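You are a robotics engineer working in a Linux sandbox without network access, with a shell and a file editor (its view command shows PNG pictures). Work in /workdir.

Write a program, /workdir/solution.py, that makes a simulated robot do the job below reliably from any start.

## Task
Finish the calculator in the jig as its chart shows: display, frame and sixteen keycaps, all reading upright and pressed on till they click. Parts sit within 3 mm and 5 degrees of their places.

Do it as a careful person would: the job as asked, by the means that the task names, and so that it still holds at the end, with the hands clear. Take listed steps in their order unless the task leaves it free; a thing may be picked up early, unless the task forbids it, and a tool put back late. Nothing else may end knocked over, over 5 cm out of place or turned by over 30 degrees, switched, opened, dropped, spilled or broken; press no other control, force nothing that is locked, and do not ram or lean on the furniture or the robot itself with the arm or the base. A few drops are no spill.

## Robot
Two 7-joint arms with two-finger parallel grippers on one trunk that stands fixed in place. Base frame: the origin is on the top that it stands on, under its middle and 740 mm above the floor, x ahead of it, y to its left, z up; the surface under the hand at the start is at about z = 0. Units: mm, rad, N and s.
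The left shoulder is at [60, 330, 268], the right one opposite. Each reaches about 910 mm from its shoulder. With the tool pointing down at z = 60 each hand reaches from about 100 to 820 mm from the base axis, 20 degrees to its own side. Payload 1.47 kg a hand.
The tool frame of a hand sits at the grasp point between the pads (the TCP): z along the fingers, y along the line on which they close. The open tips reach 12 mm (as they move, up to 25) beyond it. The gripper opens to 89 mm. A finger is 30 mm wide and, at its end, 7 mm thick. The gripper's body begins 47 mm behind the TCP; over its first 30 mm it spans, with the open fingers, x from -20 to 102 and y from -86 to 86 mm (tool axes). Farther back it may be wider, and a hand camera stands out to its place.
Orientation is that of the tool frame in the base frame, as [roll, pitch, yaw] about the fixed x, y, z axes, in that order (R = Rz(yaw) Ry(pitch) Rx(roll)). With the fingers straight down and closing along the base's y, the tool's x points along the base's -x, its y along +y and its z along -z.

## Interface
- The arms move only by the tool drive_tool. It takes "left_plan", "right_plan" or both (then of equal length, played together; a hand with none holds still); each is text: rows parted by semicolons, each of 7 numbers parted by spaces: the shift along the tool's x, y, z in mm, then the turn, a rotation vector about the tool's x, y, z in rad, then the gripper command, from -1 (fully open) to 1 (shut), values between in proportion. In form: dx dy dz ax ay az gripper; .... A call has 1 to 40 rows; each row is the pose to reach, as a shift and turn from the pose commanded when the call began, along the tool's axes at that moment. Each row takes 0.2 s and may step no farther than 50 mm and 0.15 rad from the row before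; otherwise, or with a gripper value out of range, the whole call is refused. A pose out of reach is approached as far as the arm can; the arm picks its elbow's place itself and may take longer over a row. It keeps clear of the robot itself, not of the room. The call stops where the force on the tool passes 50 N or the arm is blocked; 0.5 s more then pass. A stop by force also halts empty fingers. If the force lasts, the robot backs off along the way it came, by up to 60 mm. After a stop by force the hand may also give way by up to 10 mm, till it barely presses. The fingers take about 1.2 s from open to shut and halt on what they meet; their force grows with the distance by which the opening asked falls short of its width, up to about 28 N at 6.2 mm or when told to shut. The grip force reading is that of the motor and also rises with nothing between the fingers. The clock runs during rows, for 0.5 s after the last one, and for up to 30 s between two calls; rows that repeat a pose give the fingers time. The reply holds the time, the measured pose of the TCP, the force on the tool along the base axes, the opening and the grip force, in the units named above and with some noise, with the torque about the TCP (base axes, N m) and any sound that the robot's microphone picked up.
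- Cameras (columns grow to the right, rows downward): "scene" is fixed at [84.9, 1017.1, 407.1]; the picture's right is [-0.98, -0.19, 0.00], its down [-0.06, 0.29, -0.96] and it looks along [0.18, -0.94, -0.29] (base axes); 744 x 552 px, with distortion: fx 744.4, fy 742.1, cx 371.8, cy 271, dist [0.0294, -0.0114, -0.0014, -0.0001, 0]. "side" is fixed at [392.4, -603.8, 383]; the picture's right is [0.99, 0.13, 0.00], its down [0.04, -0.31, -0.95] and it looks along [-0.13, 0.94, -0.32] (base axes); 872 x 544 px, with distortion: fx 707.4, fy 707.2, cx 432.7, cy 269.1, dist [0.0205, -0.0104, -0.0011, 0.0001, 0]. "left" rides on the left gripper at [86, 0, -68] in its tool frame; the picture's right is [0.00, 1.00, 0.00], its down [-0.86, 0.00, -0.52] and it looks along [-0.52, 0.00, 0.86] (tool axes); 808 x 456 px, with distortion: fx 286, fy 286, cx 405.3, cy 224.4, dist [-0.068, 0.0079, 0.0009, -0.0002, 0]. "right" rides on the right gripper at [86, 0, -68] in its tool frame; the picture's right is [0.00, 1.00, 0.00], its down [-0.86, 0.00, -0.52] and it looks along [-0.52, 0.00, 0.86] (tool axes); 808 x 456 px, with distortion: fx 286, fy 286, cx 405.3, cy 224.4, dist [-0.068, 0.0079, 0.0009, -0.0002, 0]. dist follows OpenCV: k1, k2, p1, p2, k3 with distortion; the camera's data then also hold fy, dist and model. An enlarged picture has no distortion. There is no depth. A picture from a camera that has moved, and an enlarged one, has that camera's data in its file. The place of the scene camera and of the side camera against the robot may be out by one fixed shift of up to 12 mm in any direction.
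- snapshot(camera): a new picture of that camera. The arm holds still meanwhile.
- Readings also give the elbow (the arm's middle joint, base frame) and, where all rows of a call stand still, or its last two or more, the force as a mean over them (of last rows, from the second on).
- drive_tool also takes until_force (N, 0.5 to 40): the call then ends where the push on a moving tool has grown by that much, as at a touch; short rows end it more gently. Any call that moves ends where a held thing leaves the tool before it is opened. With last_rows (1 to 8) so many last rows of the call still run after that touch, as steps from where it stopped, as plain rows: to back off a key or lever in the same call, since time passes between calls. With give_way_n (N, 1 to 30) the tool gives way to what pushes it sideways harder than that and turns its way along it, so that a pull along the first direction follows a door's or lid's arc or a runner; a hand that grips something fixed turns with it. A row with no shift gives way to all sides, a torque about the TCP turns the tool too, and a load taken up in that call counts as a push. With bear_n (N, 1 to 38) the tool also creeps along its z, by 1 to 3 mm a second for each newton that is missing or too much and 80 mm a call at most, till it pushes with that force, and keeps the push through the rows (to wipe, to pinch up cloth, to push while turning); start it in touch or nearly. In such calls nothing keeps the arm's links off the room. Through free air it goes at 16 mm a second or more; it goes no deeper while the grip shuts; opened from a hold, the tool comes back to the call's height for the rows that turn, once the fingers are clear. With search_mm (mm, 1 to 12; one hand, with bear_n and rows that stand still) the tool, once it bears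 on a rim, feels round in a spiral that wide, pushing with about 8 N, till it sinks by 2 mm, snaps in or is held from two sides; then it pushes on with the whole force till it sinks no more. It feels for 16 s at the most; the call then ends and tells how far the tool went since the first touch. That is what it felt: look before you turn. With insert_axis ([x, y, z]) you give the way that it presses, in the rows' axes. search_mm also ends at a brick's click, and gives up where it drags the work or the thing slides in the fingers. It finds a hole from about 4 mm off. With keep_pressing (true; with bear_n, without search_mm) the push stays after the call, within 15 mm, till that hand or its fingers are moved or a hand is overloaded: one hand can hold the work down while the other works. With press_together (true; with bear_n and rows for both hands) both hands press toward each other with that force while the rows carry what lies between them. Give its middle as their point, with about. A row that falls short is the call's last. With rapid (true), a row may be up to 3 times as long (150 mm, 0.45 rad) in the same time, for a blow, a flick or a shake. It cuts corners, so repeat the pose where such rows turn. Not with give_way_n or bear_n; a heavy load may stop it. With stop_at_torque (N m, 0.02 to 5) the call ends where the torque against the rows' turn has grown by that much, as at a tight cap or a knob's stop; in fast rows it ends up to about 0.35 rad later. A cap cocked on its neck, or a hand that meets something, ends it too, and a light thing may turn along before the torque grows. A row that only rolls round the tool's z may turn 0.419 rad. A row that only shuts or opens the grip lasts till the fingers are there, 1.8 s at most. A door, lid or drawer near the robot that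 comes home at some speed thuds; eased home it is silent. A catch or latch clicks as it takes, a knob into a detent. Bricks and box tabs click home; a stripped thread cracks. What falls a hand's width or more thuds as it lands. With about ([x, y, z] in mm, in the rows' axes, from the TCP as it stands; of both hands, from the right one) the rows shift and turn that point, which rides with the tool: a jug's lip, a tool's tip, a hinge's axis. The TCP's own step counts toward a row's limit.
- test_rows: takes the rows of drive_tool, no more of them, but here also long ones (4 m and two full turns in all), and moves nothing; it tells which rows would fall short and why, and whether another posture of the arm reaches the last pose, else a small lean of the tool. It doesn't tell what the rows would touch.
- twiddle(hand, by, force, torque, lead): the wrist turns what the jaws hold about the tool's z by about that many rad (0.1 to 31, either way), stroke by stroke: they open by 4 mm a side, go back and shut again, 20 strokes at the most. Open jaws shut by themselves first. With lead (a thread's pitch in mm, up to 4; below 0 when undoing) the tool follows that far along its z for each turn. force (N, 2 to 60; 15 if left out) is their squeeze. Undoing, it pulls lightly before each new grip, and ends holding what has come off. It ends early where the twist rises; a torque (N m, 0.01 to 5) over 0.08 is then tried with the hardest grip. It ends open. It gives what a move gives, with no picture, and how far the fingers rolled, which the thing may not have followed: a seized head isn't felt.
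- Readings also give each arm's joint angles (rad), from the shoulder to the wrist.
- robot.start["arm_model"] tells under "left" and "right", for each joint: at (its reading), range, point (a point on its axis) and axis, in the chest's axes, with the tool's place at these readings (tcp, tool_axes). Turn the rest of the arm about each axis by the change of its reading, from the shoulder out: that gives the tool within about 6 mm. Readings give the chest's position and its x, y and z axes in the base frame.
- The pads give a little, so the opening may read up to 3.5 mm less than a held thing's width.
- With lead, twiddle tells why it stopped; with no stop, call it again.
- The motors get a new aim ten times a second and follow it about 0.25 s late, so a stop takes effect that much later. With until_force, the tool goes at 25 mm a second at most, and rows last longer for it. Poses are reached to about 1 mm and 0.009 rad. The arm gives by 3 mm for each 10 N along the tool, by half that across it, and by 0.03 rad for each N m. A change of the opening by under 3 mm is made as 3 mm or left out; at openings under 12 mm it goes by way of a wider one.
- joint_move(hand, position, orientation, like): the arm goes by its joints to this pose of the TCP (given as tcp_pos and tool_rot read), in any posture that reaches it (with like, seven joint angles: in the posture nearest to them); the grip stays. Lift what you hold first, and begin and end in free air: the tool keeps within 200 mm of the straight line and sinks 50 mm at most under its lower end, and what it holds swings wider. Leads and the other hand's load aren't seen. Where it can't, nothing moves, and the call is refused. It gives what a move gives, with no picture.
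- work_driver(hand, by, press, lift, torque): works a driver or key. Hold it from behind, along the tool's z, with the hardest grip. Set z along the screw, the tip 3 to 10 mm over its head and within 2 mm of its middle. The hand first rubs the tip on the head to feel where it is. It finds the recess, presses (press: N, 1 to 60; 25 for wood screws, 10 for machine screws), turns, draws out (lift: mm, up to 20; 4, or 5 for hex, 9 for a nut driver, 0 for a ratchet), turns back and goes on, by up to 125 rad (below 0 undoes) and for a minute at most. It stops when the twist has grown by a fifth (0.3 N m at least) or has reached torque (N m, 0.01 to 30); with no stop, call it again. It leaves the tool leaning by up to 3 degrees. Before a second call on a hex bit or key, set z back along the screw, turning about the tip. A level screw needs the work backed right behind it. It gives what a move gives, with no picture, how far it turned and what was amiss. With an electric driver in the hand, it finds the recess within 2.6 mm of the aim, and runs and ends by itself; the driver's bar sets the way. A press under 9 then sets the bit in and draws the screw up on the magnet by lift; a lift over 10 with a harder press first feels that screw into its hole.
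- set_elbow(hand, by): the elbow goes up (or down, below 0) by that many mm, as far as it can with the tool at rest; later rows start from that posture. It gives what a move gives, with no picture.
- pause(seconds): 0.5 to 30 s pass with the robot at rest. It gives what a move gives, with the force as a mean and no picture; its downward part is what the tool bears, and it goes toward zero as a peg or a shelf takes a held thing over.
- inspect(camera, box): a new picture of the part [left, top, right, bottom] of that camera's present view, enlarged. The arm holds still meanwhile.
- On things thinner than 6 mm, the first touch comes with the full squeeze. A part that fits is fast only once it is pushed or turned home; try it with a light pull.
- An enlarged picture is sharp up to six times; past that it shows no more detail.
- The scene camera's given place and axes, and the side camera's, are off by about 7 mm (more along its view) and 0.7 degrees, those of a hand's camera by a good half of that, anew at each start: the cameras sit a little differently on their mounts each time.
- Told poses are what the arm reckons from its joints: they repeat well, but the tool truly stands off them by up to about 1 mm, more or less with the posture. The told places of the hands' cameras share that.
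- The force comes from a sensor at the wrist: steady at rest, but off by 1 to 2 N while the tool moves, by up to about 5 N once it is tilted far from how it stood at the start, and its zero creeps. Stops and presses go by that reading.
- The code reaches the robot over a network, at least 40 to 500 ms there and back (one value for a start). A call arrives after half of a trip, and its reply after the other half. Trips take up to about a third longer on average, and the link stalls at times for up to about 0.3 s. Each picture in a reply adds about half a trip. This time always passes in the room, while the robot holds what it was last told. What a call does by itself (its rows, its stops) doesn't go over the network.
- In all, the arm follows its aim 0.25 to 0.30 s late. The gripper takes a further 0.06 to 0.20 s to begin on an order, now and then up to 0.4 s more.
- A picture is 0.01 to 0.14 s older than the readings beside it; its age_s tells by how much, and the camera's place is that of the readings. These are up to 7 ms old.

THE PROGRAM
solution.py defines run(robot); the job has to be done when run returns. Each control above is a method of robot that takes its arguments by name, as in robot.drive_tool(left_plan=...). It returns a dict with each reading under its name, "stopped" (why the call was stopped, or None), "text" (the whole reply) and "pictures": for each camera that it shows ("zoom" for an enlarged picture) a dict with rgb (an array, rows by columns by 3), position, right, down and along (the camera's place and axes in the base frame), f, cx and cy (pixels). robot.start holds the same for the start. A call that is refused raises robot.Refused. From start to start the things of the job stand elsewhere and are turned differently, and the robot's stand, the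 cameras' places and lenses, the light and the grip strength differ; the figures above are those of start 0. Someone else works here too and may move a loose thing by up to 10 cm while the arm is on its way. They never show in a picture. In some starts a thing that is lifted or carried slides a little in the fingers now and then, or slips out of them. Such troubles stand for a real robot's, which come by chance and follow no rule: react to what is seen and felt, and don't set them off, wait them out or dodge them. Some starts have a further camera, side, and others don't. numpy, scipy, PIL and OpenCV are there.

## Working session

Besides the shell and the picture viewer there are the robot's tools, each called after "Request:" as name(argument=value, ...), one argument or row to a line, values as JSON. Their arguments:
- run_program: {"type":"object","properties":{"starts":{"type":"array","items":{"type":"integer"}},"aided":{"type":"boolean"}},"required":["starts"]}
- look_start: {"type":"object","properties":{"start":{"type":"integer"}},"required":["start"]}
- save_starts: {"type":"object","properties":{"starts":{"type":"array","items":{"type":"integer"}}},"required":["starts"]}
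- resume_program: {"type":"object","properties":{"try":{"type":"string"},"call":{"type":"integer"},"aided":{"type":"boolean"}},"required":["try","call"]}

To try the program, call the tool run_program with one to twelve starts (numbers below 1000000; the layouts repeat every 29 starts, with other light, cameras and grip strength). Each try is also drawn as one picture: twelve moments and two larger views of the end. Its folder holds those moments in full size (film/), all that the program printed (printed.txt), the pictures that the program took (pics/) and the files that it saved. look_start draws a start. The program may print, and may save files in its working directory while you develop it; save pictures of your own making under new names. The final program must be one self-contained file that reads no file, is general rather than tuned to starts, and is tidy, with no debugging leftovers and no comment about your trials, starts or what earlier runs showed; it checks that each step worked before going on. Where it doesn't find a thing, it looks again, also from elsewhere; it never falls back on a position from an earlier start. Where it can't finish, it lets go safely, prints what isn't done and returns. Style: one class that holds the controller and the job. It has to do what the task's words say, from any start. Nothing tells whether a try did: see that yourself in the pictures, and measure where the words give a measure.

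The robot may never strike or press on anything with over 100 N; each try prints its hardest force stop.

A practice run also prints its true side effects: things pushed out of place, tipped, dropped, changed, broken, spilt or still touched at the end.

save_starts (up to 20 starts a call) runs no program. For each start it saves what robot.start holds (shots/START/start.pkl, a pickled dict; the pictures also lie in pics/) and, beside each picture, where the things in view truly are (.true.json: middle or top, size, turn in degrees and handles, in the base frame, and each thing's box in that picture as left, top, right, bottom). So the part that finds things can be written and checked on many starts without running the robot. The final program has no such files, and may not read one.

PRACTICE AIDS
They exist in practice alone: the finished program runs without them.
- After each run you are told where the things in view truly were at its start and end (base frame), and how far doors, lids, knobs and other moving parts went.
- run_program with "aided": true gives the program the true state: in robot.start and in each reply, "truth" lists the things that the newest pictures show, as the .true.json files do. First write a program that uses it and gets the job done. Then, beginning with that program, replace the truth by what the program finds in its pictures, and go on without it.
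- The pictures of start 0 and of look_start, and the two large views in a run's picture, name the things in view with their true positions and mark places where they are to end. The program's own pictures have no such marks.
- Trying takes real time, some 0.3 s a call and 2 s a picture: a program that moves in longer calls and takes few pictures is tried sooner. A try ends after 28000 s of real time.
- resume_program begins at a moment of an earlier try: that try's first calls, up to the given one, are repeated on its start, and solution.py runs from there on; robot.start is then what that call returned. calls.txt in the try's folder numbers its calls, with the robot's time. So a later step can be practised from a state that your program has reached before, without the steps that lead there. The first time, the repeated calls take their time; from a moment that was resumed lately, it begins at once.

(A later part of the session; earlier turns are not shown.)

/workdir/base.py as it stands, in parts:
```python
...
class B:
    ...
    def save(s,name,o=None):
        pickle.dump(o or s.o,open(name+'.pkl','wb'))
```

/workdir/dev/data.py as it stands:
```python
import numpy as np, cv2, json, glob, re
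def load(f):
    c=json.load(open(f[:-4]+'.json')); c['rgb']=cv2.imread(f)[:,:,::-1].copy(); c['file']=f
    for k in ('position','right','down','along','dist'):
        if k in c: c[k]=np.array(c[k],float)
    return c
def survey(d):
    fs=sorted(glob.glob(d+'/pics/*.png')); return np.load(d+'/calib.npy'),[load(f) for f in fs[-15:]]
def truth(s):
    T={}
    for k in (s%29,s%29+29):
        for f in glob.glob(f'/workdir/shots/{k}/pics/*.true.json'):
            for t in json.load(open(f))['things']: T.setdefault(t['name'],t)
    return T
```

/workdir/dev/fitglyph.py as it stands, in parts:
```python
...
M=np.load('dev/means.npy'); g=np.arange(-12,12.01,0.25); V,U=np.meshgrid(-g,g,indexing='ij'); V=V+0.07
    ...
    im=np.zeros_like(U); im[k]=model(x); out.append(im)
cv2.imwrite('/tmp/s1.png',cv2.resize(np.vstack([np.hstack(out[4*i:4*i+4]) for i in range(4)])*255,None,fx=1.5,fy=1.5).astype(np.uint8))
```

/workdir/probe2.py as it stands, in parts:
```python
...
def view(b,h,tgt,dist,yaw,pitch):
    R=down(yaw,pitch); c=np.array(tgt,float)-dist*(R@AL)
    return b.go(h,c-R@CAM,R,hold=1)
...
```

```bash
cd /workdir && cat > dev/vision.py <<'E'
"""Finishes the calculator kit: display, frame and sixteen keycaps."""

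from types import SimpleNamespace

import cv2
import numpy as np
from scipy.optimize import least_squares
from scipy.spatial.transform import Rotation

PI = np.pi
UP = np.array([0.0, 0.0, 1.0])

# The kit. Board axes: origin under the keypad's middle, x toward the display, y to the left.
# A part's pose is that of the middle of its top face, with x the way its print reads up.
KEYPAD = "789/456x123-C0=+"
STEMS = np.array([[(1.5 - row) * 29, (1.5 - col) * 28, 27.8] for row in range(4) for col in range(4)])
SIZE = {"display": (32, 100, 11), "frame": (44, 112, 14), **dict.fromkeys(KEYPAD, (19, 19, 13))}
SEAT = {"display": (99.5, 0, 32), "frame": (99.5, 0, 35),
        **{key: (x, y, 38) for key, (x, y, _) in zip(KEYPAD, STEMS)}}
FRAME_SOLID = [((side * 19.5, 0, -7), (2.5, 56, 7)) for side in (-1, 1)] + [
    ((0, side * 53.5, -7), (22, 2.5, 7)) for side in (-1, 1)] + [
    ((side * 17.75, 0, -1), (4.25, 56, 1)) for side in (-1, 1)] + [
    ((0, side * 51, -1), (22, 5, 1)) for side in (-1, 1)]

# The print of each key: stroke width and strokes, as "right,up" in mm from its middle.
GLYPHS = {
    "7": (1.5, "-2.5,5.5 2.6,5.4 0.2,0.9 -0.7,-1.1 -0.9,-2.7"),
    "8": (1.4, "-1.2,1.5 -2.6,3.7 -1.7,5.4 0.7,5.7 2.3,4.3 1.2,1.7 -1.2,1.7 -2.7,-0.2 "
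               "-2.2,-2.2 -0.2,-2.9 1.9,-2.2 2.5,-0.2 0.9,1.8"),
    "9": (1.5, "2.4,1.5 -1,0.7 -2.5,1.8 -2.5,4.6 -0.4,5.7 1.7,4.9 2.4,1 1.5,-2 -0.6,-2.8 -2.3,-1.9"),
    "/": (1.8, "-3.4,2.1 3,2.1 | -0.3,5.3 -0.3,5.1 | -0.3,-0.9 -0.2,-1.1"),
    "4": (1.4, "1.6,-2.8 1.6,5.6 0.5,5.3 -3.2,-0.6 3,-0.8"),
    "5": (1.5, "2.1,5.7 -2.1,5.6 -2.4,1.8 0.8,2.4 2.5,1 2.1,-1.9 -0.4,-2.9 -2.5,-1.6"),
    "6": (1.5, "-2.6,1.3 0.6,2.1 2.3,1 2.1,-1.8 0.1,-2.8 -1.9,-1.9 -2.7,1.5 -1.9,4.8 0.2,5.7 1.9,4.8"),
    "x": (1.7, "-2.7,4.7 2.7,-0.6 | 2.7,4.7 -2.7,-0.6"),
    "1": (1.6, "-2.2,4.5 0.4,5.6 0.3,-2.7 | -2.2,-2.7 2.7,-2.7"),
    "2": (1.5, "-2.5,4.3 -0.8,5.7 1.8,5.1 2.2,2.8 -2,-1.3 -2.7,-2.6 2.4,-2.7"),
    "3": (1.5, "-2.5,4.4 -0.6,5.7 1.9,5 2,2.8 -0.2,1.5 2.3,0.2 2.1,-2.1 -0.7,-2.8 -2.7,-1.4"),
    "-": (2.3, "-2.5,1.4 2.6,1.4"),
    "C": (1.5, "3.1,3.9 1.3,5.1 -1.5,4.8 -3,3 -2.9,-0.4 -1.3,-2 1.4,-2.2 3.1,-0.9"),
    "0": (1.6, "-0.5,5.6 -2,4.7 -2.6,1.1 -1.9,-2 0,-2.8 1.7,-1.9 2.3,1.1 1.9,4.5 0.7,5.5"),
    "=": (1.4, "-2.5,3.9 2.5,3.9 | -2.5,0.6 2.5,0.6"),
    "+": (1.7, "-2.8,2 2.8,2 | 0,4.8 0,-0.8"),
}
BAR = (0.9, "-5.5,-6.42 5.5,-6.42")


def wrap(angle):
    return (angle + PI) % (2 * PI) - PI


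def spin(x=0.0, y=0.0, z=0.0):
    """The rotation matrix of a rotation vector."""
    return cv2.Rodrigues(np.array([x, y, z], float))[0]


def rigid(position, rotation=np.eye(3)):
    pose = np.eye(4)
    pose[:3, :3], pose[:3, 3] = rotation, position
    return pose


def level(x, y, z, yaw=0.0):
    return rigid((x, y, z), spin(z=yaw))


def offset(change):
    """The pose of a shift and a rotation vector."""
    return rigid(change[:3], spin(*change[3:]))


def carry(pose, points):
    return np.asarray(points, float) @ pose[:3, :3].T + pose[:3, 3]


def yaw_of(pose):
    return np.arctan2(pose[1, 0], pose[0, 0])


def camera_view(picture, mount):
    """A picture with its camera's data, corrected for how the camera sits on its mount."""
    axes = np.stack([picture["right"], picture["down"], picture["along"]], 1)
    return SimpleNamespace(
        rgb=cv2.GaussianBlur(picture["rgb"].astype(np.float32), (0, 0), 0.7),
        pose=rigid(picture["position"], axes) @ offset(mount),
        focal=np.array([picture["f"], picture.get("fy", picture["f"])]),
        centre=np.array([picture["cx"], picture["cy"]]), dist=picture.get("dist"))


def project(view, points):
    seen = (points - view.pose[:3, 3]) @ view.pose[:3, :3]
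    flat = seen[..., :2] / np.maximum(seen[..., 2:], 1.0)
    if view.dist is not None:
        k1, k2, p1, p2, k3 = view.dist
        x, y = flat[..., 0], flat[..., 1]
        r = x * x + y * y
        k = 1 + r * (k1 + r * (k2 + r * k3))
        flat = np.stack([x * k + 2 * p1 * x * y + p2 * (r + 2 * x * x),
                         y * k + p1 * (r + 2 * y * y) + 2 * p2 * x * y], -1)
    return view.centre + view.focal * flat


def colours(view, points):
    """The picture's colours at a grid or list of points; black outside the picture."""
    pixels = project(view, points).astype(np.float32)
    rgb = cv2.remap(view.rgb, pixels.reshape(len(points), -1, 2), None, cv2.INTER_LINEAR)
    return rgb.reshape(points.shape)


def grey(rgb):
    return (rgb[..., 0] + rgb[..., 1] + rgb[..., 2]) / 765


def red(rgb):
    r, g, b = rgb[..., 0], rgb[..., 1], rgb[..., 2]
    return np.clip((r - np.maximum(g, b) - 2 * np.maximum(g - b, 0)) / (r + 20), 0, 1)


def teal(rgb):
    r, g, b = rgb[..., 0], rgb[..., 1], rgb[..., 2]
    return np.clip((np.minimum(g, b) - r - 0.5 * abs(g - b)) / (g + 10) - 0.04, 0, 0.22)


def plane(low, high, step, z=0.0):
    x, y = np.meshgrid(*(np.arange(a, b + step / 2, step) for a, b in zip(low, high)), indexing="ij")
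    return np.stack([x, y, np.full_like(x, z)], -1)


def pattern(points, values, tone):
    """What a tone is to read at points of a part, up to brightness, contrast and even shading."""
    points = points.reshape(-1, 3)
    shading = np.linalg.qr(np.c_[np.ones(len(points)), points[:, :2]])[0]
    made = SimpleNamespace(points=points, tone=tone, shading=shading)
    made.values = normalised(made, values.ravel())
    return made


def normalised(pat, values):
    values = values - pat.shading @ (pat.shading.T @ values)
    return values / np.sqrt(values @ values + 1e-5 * len(values))


def soft(inside, blur):
    return 0.5 + 0.5 * np.tanh(inside / (2 * blur))


def patch(points, x_range, half_y, blur):
    x, y = points[..., 0], points[..., 1]
    return soft(np.minimum(np.minimum(x - x_range[0], x_range[1] - x), half_y - abs(y)), blur)


def ink(points, width, strokes):
    spots = np.stack([-points[..., 1], points[..., 0]], -1)
    away = np.full(points.shape[:-1], np.inf)
    for stroke in strokes.split("|"):
        corners = np.array([corner.split(",") for corner in stroke.split()], float)
        for a, b in zip(corners, corners[1:]):
            along = np.clip((spots - a) @ (b - a) / ((b - a) @ (b - a)), 0, 1)
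            away = np.minimum(away, np.linalg.norm(spots - a - along[..., None] * (b - a), axis=-1))
    return soft(width / 2 - away, 0.22)


def shadow(points, solid, eye, blur):
    """Which points of a grid lie in the outline of a solid made of boxes, seen from eye."""
    rays = points - eye + 1e-6
    hit = np.zeros(points.shape[:-1], bool)
    for middle, half in solid:
        a, b = (np.subtract(middle, half) - eye) / rays, (np.add(middle, half) - eye) / rays
        hit |= np.minimum(a, b).max(-1) < np.maximum(a, b).min(-1)
    return cv2.GaussianBlur(hit.astype(float), (0, 0), blur)


def make_patterns():
    face = plane((-8, -8), (8, 8), 0.4)
    made = {key: pattern(face, (-1 if key.isdigit() else 1) * (ink(face, *GLYPHS[key]) + ink(face, *BAR)), grey)
            for key in KEYPAD}
    strip = plane((-2.2, -8.4), (2.2, 8.4), 0.2)
    made["bar"] = pattern(strip, ink(strip - (6.42, 0, 0), *BAR), grey)
    face = plane((-14.7, -48.3), (14.7, 48.3), 0.7)
    made["display"] = pattern(
        face, patch(face, (-7.7, 11.5), 44, 0.3) + 0.4 * patch(face, (-12.2, -8.3), 9, 0.3), grey)
    face = plane((-28, -62), (28, 62), 1.0)
    made["frame"] = pattern(face, shadow(face, FRAME_SOLID, 1e4 * UP, 2), teal)
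    face = plane((-58, -56), (58, 56), 1.0)
    away = np.linalg.norm(face[:, :, None, :2] - STEMS[:, :2], axis=-1).min(-1)
    made["keypad"] = pattern(face, soft(3.5 - away, 0.8), red)
    return made


PATTERNS = make_patterns()


def looks_of(name, view, pose):
    """The pattern of a part at about this pose; the frame's is its outline from this camera."""
    if name != "frame":
        return PATTERNS[name]
    eye = carry(np.linalg.inv(pose), view.pose[:3, 3])
    face = plane((-35, -70), (35, 70), 0.35)
    inside = shadow(face, FRAME_SOLID, eye, 1.2)
    near = abs(cv2.GaussianBlur(inside, (0, 0), 7) - 0.5) < 0.42
    return pattern(face[::2, ::2][near[::2, ::2]], inside[::2, ::2][near[::2, ::2]], teal)


def reading(view, pat, pose):
    return normalised(pat, pat.tone(colours(view, carry(pose, pat.points))))


def match(view, pat, pose):
    return reading(view, pat, pose) @ pat.values


def fit(view, pat, pose, free=(0, 1, 5)):
    """Refines a pose along the free ones of its own shifts and turns; gives the match and the pose."""
    reach = abs(pat.points).max()
    steps = np.diag([0.2] * 3 + [0.2 / reach] * 3)[list(free)]
    for _ in range(25):
        here = reading(view, pat, pose)
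        slopes = np.stack([reading(view, pat, pose @ offset(step)) - reading(view, pat, pose @ offset(-step))
                           for step in steps], 1) / 2
        change = np.linalg.lstsq(slopes, pat.values / max(here @ pat.values, 0.4) - here, rcond=None)[0]
        pose = pose @ offset(change / max(1.0, abs(change).max() / 6) @ steps)
        if abs(change).max() < 0.1:
            break
    return match(view, pat, pose), pose


def scan(view, pat, low, high, z, yaws, step, least, either_sign=False):
    """Level poses within a rectangle at height z where a pattern shows, the best first."""
    reach = int(np.ceil(np.linalg.norm(pat.points, axis=1).max() / step))
    grid = plane(np.subtract(low, reach * step), np.add(high, reach * step), step, z)
    image = pat.tone(colours(view, grid)).astype(np.float32)
    best, best_yaw = np.zeros((2, *image.shape), np.float32)
    for yaw in yaws:
        cells = tuple(np.rint(pat.points @ spin(z=yaw).T / step).astype(int)[:, :2].T + reach)
        kernel, weight = np.zeros((2, 2 * reach + 1, 2 * reach + 1), np.float32)
        np.add.at(kernel, cells, pat.values / np.sqrt(len(pat.values)))
        np.add.at(weight, cells, 1 / len(pat.values))
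        spread = cv2.filter2D(image * image, -1, weight) - cv2.filter2D(image, -1, weight) ** 2
        score = cv2.filter2D(image, -1, kernel) / np.sqrt(np.maximum(spread, 0) + 2e-4)
        score = abs(score) if either_sign else score
        best_yaw[score > best] = yaw
        best = np.maximum(best, score)
    peaks = (best > least) & (best == cv2.dilate(best, np.ones((reach | 1, reach | 1), np.uint8)))
    peaks[:reach] = peaks[-reach:] = peaks[:, :reach] = peaks[:, -reach:] = False
    order = np.argsort(-best[peaks])
    return [level(*spot, yaw) for spot, yaw in zip(grid[peaks][order], best_yaw[peaks][order])]


def read_keys(view, low, high, z):
    """The keys that lie print up within a rectangle with their tops at height z: {name: (match, pose)}."""
    prints = np.array([PATTERNS[key].values for key in KEYPAD])
    found = []
    for bar in scan(view, PATTERNS["bar"], low, high, z, np.arange(0, PI, PI / 24), 0.6, 0.5, True):
        for pose in (bar @ level(6.42, 0, 0), bar @ level(-6.42, 0, 0, PI)):
            for least in (0.5, 0.7):
                scores = prints @ reading(view, PATTERNS["0"], pose)
                if scores.max() < least:
                    break
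                key = KEYPAD[scores.argmax()]
                score, pose = fit(view, PATTERNS[key], pose)
            else:
                found.append((score, key, pose))
    keys = {}
    for score, key, pose in sorted(found, key=lambda entry: -entry[0]):
        apart = all(np.linalg.norm(pose[:2, 3] - other[:2, 3]) > 15 for _, other in keys.values())
        if score > 0.8 and apart and key not in keys:
            keys[key] = (score, pose)
    return keys


def read_long_part(view, name, low, high, z):
    """The display or the frame within a rectangle with its top at height z, as (match, pose)."""
    best = (0.0, None)
    for rough in scan(view, PATTERNS[name], low, high, z, np.arange(0, PI, PI / 36), 1.5, 0.45)[:3]:
        for pose in (rough, rough @ level(3.8, 0, 0, PI)) if name == "display" else (rough,):
            pat = looks_of(name, view, pose)
            pose = max((pose @ level(x, y, 0) for x in range(-8, 9, 2) for y in range(-8, 9, 2)),
                       key=lambda moved: match(view, pat, moved))
            for _ in range(2):
                score, pose = fit(view, looks_of(name, view, pose), pose)
            best = max(best, (score, pose), key=lambda entry: entry[0])
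    return best
E
cat > dev/t_survey.py <<'E'
import sys,time; sys.path.insert(0,'dev')
from data import *; from vision import *
import pickle
names=dict(zip('seven eight nine divide four five six times one two three minus clear zero equals plus'.split(),KEYPAD))
allobs={}
for s in map(int,sys.argv[1:]):
    t0=time.time(); x,ps=survey(f'runs/012_start{s}'); T={names.get(k.split()[0],k.split()[1].replace('module','display')):v for k,v in truth(s).items()}
    got={}; low=[]
    for k,p in enumerate(ps):
        v=camera_view(p,x[3:]); cy=v.pose[1,3]
        if k%5==0:
            for n,z in (('display',11),('frame',14)):
                sc,pose=read_long_part(v,n,(20,cy-280),(590,cy+20),z)
                if pose is not None: low.append((n[0],round(sc,2),*pose[:2,3].round().astype(int).tolist()))
                if sc>got.get(n,(0,))[0]: got[n]=(sc,pose)
        else:
            c=np.array([[0,0],[807,0],[0,454],[807,454]]); d=np.c_[(c-v.centre)/v.focal,np.ones(4)]@v.pose[:3,:3].T; P=v.pose[:3,3]+d*(13-v.pose[2,3])/d[:,2:]
            for n,(sc,pose) in read_keys(v,np.maximum(P[:,:2].min(0),[10,-999]),np.minimum(P[:,:2].max(0),[600,999]),13).items():
                allobs.setdefault(n,[]).append((p['file'],x[3:],pose,sc))
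                if n in got and np.linalg.norm(got[n][1][:2,3]-pose[:2,3])>4: print('  conflict',n,got[n][0],sc,got[n][1][:2,3],pose[:2,3])
                if sc>got.get(n,(0,))[0]: got[n]=(sc,pose)
    print(s,'t %.1f'%(time.time()-t0),'missing',[n for n in SIZE if n not in got],'min score %.2f'%min(v[0] for k,v in got.items() if len(k)==1),low)
    for n,(sc,pose) in got.items():
        if n in T:
            e=pose[:2,3]-T[n]['centre'][:2]; a=np.degrees(wrap(yaw_of(pose)-np.radians(T[n]['yaw']+90)))
            if abs(e).max()>2 or abs(a)>1.5 or len(n)>1: print('   ',n,round(sc,2),e.round(1),round(a,1))
pickle.dump(allobs,open('/tmp/obs.pkl','wb'))
E
python3 dev/t_survey.py 0 1 2 3 4 5 6 7 8 9
```

```text
0 t 29.8 missing [] min score 0.98 [('d', np.float64(0.98), 477, 355), ('d', np.float64(0.77), 245, 189), ('f', np.float64(0.4), 427, 192), ('d', np.float64(0.79), 429, -139), ('f', np.float64(0.8), 477, -15)]
    display 0.98 [ 0.1 -0.4] -0.3
    frame 0.8 [ 0.2 -0.8] 0.5
1 t 36.0 missing [] min score 0.98 [('d', np.float64(0.98), 363, 606), ('d', np.float64(0.8), 350, 341), ('f', np.float64(0.89), 346, 332), ('d', np.float64(0.79), 429, 162), ('f', np.float64(0.95), 346, 333)]
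    display 0.98 [-0.2 -0.4] 0.3
    frame 0.95 [-0.8 -0.6] -179.4
2 t 34.4 missing [] min score 0.97 [('d', np.float64(0.98), 175, 730), ('d', np.float64(0.77), 244, 490), ('f', np.float64(0.52), 251, 492), ('d', np.float64(0.8), 435, 159), ('f', np.float64(0.8), 445, 279)]
    display 0.98 [-1.2 -0.5] 0.2
    frame 0.8 [-1.2  0.6] -0.5
3 t 32.0 missing [] min score 0.98 [('d', np.float64(0.99), 446, 637), ('d', np.float64(0.75), 282, 526), ('f', np.float64(0.69), 492, 360), ('d', np.float64(0.79), 429, 162), ('f', np.float64(0.89), 492, 363)]
    display 0.99 [ 0.3 -0.2] -0.0
    frame 0.89 [ 0.4 -0.1] 179.7
4 t 28.3 missing [] min score 0.98 [('d', np.float64(0.98), 438, 219), ('d', np.float64(0.99), 437, 221), ('f', np.float64(0.53), 379, 100), ('d', np.float64(0.8), 386, -189), ('f', np.float64(0.91), 396, -48)]
    display 0.99 [ 0.4 -0.1] 0.5
    frame 0.91 [ 0.6 -0.4] 179.8
5 t 29.5 missing [] min score 0.98 [('d', np.float64(0.99), 484, 535), ('d', np.float64(0.76), 245, 342), ('f', np.float64(0.56), 251, 393), ('d', np.float64(0.8), 478, 192), ('f', np.float64(0.94), 480, 182)]
    display 0.99 [ 2.3 -1. ] 0.4
    frame 0.94 [ 2.  -0.4] 0.1
6 t 29.9 missing [] min score 0.98 [('d', np.float64(0.99), 458, 527), ('d', np.float64(0.78), 245, 289), ('f', np.float64(0.65), 481, 124), ('d', np.float64(0.78), 429, -39), ('f', np.float64(0.88), 481, 127)]
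    display 0.99 [ 1.7 -1.2] -0.1
    frame 0.88 [ 0.9 -0.9] -0.3
7 t 27.2 missing [] min score 0.95 [('d', np.float64(0.97), 415, 295), ('d', np.float64(0.77), 193, 140), ('f', np.float64(0.52), 379, 142), ('d', np.float64(0.81), 385, -192), ('f', np.float64(0.89), 413, -100)]
    display 0.97 [-0.3 -0.4] -0.0
    frame 0.89 [-0.  -1.6] 179.6
8 t 29.3 missing [] min score 0.98 [('d', np.float64(0.98), 336, 378), ('d', np.float64(0.76), 194, 139), ('f', np.float64(0.51), 379, 142), ('d', np.float64(0.81), 386, -192), ('f', np.float64(0.73), 359, -124)]
    display 0.98 [ 0.6 -0.3] -0.2
    frame 0.73 [ 0.4 -1. ] 0.0
9 t 29.5 missing [] min score 0.95 [('d', np.float64(0.97), 402, 627), ('d', np.float64(0.78), 245, 489), ('f', np.float64(0.51), 251, 491), ('d', np.float64(0.78), 426, 163), ('f', np.float64(0.79), 492, 299)]
    display 0.97 [ 0.2 -0.8] -0.0
    frame 0.79 [-1.  -0.3] -179.7
```

```bash
cd /workdir && cat > /tmp/f.py <<'E'
import sys,time; sys.path.insert(0,'dev')
from data import *; from vision import *
rows=[]
for s in (0,8,9,2,4,7):
    x,ps=survey(f'runs/012_start{s}'); t=truth(s)['display frame']; pose=level(*t['centre'][:2],14,np.radians(t['yaw']+90))
    def inside(p):
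        uv=project(camera_view(p,x[3:]),carry(pose,[[22,56,0],[-22,56,0],[22,-56,0],[-22,-56,0]])); return min(uv.min(),807-uv[:,0].max(),454-uv[:,1].max())
    p=max([p for k,p in enumerate(ps) if k%5],key=inside); v=camera_view(p,x[3:])
    for _ in range(2): sc,pose=fit(v,looks_of('frame',v,pose),pose)
    face=plane((-35,-70),(35,70),0.35); rgb=colours(v,carry(pose,face)); m=shadow(face,FRAME_SOLID,carry(np.linalg.inv(pose),v.pose[:3,3]),1.2)
    print(s,sc,rgb[100-50,200].round(),rgb[100+50,200].round())
    rows.append(np.hstack([np.clip(rgb*1.8,0,255),np.repeat(teal(rgb)[...,None]/.22*255,3,2),np.stack([m*255,teal(rgb)/.22*255,teal(rgb)/.22*255],-1)]))
cv2.imwrite('/tmp/s1.png',np.vstack(rows)[...,::-1].astype(np.uint8))
E
python3 /tmp/f.py
```

```text
0 0.7884618136319215 [41. 71. 68.] [41. 70. 67.]
8 0.8089917301066404 [58. 91. 86.] [57. 92. 86.]
9 0.8316201657612063 [37. 68. 65.] [39. 69. 66.]
2 0.8284086562981 [39. 69. 65.] [39. 68. 64.]
4 0.8298220347377212 [53. 92. 89.] [52. 92. 88.]
7 0.9098553613325665 [50. 81. 82.] [49. 82. 79.]
```

View /tmp/s1.png

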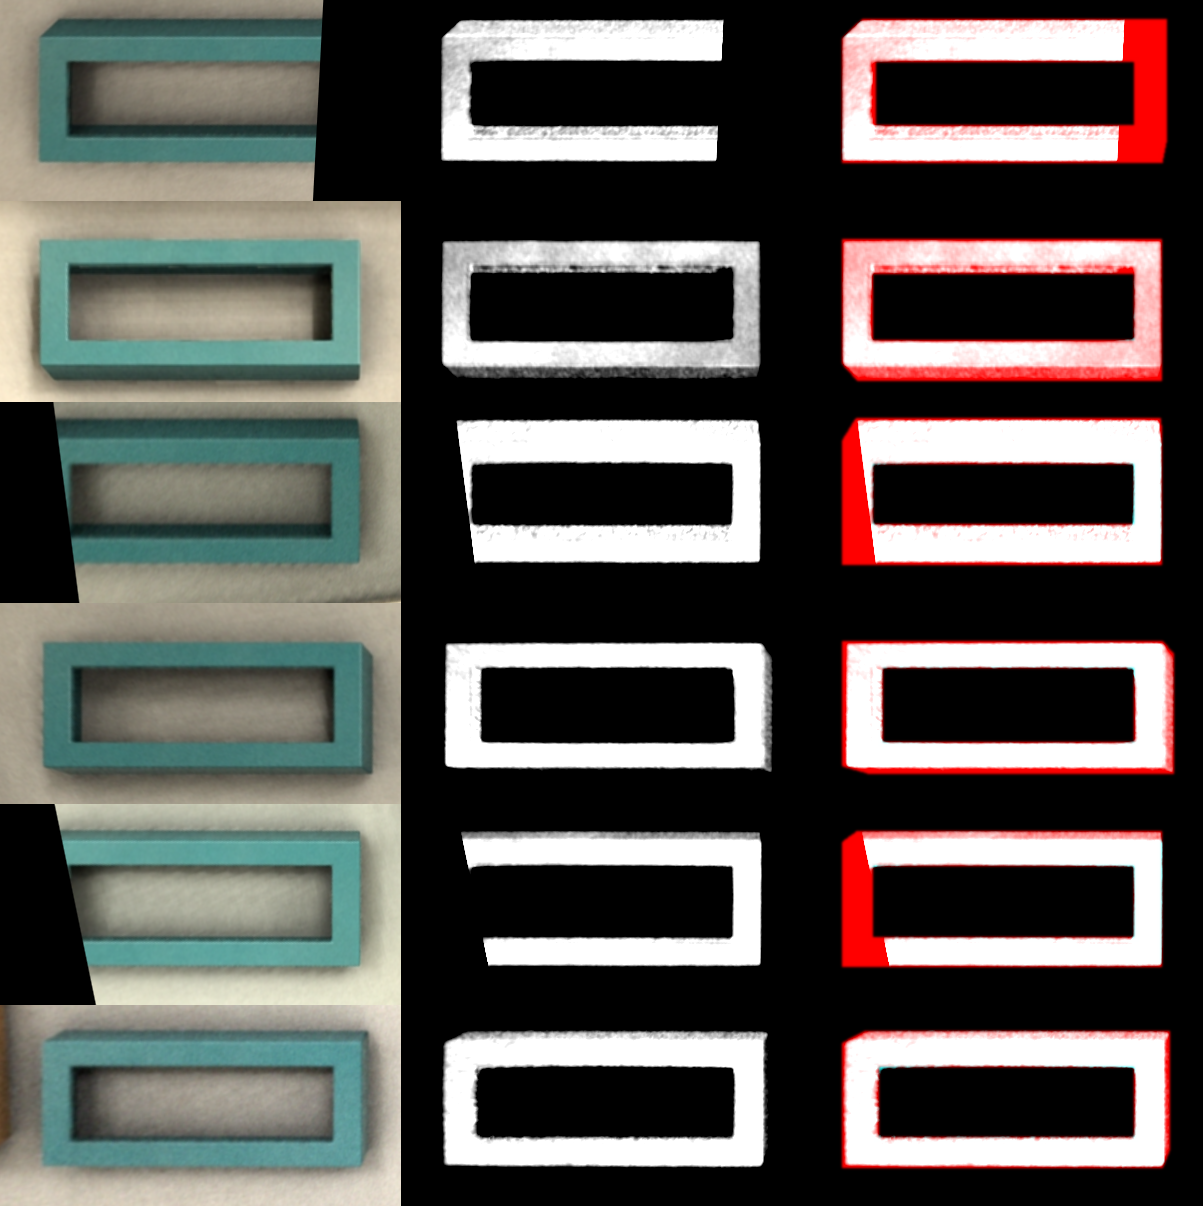

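```bash
cd /workdir && python3 - <<'E'
s=open('dev/vision.py').read()
s=s.replace('''def camera_view(picture, mount):
    """A picture with its camera's data, corrected for how the camera sits on its mount."""''','''def camera_view(picture, mount, balance):
    """A picture with its camera's data, corrected for the camera's seat and colour cast."""''')
s=s.replace('''picture["rgb"].astype(np.float32), (0, 0), 0.7)''','''(picture["rgb"] * balance).astype(np.float32), (0, 0), 0.7)''')
s=s.replace('''np.clip((np.minimum(g, b) - r - 0.5 * abs(g - b)) / (g + 10) - 0.04, 0, 0.22)''','''np.clip((np.minimum(g, b) - r - 0.5 * np.maximum(abs(g - b) - 0.15 * g, 0)) / (g + 4), 0.08, 0.3)''')
open('dev/vision.py','w').write(s)
s=open('dev/t_survey.py').read()
s=s.replace("    got={}; low=[]","    got={}; low=[]; c=np.median(colours(camera_view(ps[5],x[3:],1),carry(level(x[0],x[1],0),plane((-60,-60),(75,60),3,21))),axis=(0,1)); bal=c.mean()/c")
s=s.replace("camera_view(p,x[3:])","camera_view(p,x[3:],bal)").replace("round(sc,2),*pose","round(float(sc),2),*pose").replace("        else:\n","        elif 0:\n").replace("'min score %.2f'%min(v[0] for k,v in got.items() if len(k)==1),","bal.round(2),").replace("'missing',[n for n in SIZE if n not in got],","").replace("pickle.dump","0 and pickle.dump").replace("open('/tmp/obs.pkl','wb')","0")
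open('/tmp/t2.py','w').write(s)
E
python3 /tmp/t2.py 0 1 2 3 4 5 6 7 8 9 | grep -v '   display'
cat > /tmp/pe.py <<'E'
import sys,pickle; sys.path.insert(0,'dev')
from data import *; from vision import *
obs=pickle.load(open('/tmp/obs.pkl','rb')); M=np.load('dev/means.npy'); g=np.arange(-12,12.01,0.25); X,Y=np.meshgrid(-g,-g,indexing='ij'); inner=(abs(X)<=8.5)&(abs(Y)<=8.5)
for i,k in ((14,'='),(15,'+')):
    A=[grey(colours(camera_view(load(f),m,1),carry(pose,np.stack([X+0.07,Y,0*X],-1)))) for f,m,pose,sc in obs[k] if sc>0.93]
    M[i]=np.mean([(a-a[inner].mean())/a[inner].std() for a in A],0); print(len(A))
np.save('dev/means.npy',M)
E
python3 /tmp/pe.py; python3 dev/fitglyph.py | tail -2
```

```text
0 t 13.0 [0.91 0.98 1.13] [('d', 0.98, 477, 355), ('d', 0.77, 245, 189), ('f', 0.56, 250, 150), ('d', 0.79, 429, -139), ('f', 0.96, 477, -15)]
    frame 0.96 [ 0.1 -0.8] 0.4
1 t 12.5 [0.98 0.96 1.06] [('d', 0.98, 363, 606), ('d', 0.8, 350, 341), ('f', 0.92, 346, 332), ('d', 0.79, 429, 162), ('f', 0.94, 346, 333)]
    frame 0.94 [-0.7 -0.6] -179.4
2 t 12.5 [0.92 0.98 1.12] [('d', 0.98, 175, 730), ('d', 0.76, 244, 490), ('f', 0.59, 250, 451), ('d', 0.79, 428, 163), ('f', 0.91, 445, 278)]
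    frame 0.91 [-1.3  0.4] -0.3
3 t 12.8 [0.92 0.99 1.11] [('d', 0.99, 446, 637), ('d', 0.75, 282, 526), ('f', 0.84, 492, 362), ('d', 0.79, 429, 162), ('f', 0.96, 492, 363)]
    frame 0.96 [ 0.4 -0.2] 179.7
4 t 12.4 [0.95 0.96 1.1 ] [('d', 0.98, 438, 219), ('d', 0.99, 437, 221), ('f', 0.59, 379, 99), ('d', 0.8, 386, -189), ('f', 0.96, 396, -48)]
    frame 0.96 [ 0.6 -0.3] 179.7
5 t 12.5 [0.95 0.97 1.09] [('d', 0.99, 484, 535), ('d', 0.76, 245, 342), ('f', 0.58, 251, 350), ('d', 0.79, 478, 192), ('f', 0.98, 480, 182)]
    frame 0.98 [ 2.  -0.4] 0.0
6 t 16.8 [0.93 0.98 1.11] [('d', 0.99, 458, 527), ('d', 0.78, 245, 289), ('f', 0.78, 481, 125), ('d', 0.78, 429, -39), ('f', 0.97, 481, 127)]
    frame 0.97 [ 0.9 -0.8] -0.4
7 t 15.2 [0.94 0.99 1.09] [('d', 0.97, 415, 295), ('d', 0.77, 193, 140), ('f', 0.56, 379, 100), ('d', 0.8, 385, -192), ('f', 0.93, 413, -100)]
    frame 0.93 [ 0.1 -1.6] 179.6
8 t 13.1 [0.91 0.98 1.14] [('d', 0.98, 336, 378), ('d', 0.76, 194, 139), ('f', 0.58, 380, 99), ('d', 0.81, 386, -192), ('f', 0.93, 359, -124)]
    frame 0.93 [ 0.3 -1.3] 0.3
9 t 16.3 [0.93 0.96 1.12] [('d', 0.97, 402, 627), ('d', 0.78, 245, 489), ('f', 0.58, 251, 449), ('d', 0.78, 426, 163), ('f', 0.93, 492, 299)]
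    frame 0.93 [-1.  -0.3] -179.9
16
14
    "=": (1.4, "-2.4,3.9 2.4,3.9 | -2.4,0.6 2.4,0.6"), # [ 1.1  -6.44  5.47] 0.998
    "+": (1.8, "-3,2 3,2 | 0,5.1 0,-1.1"), # [ 1.1  -6.43  5.47] 0.998
```

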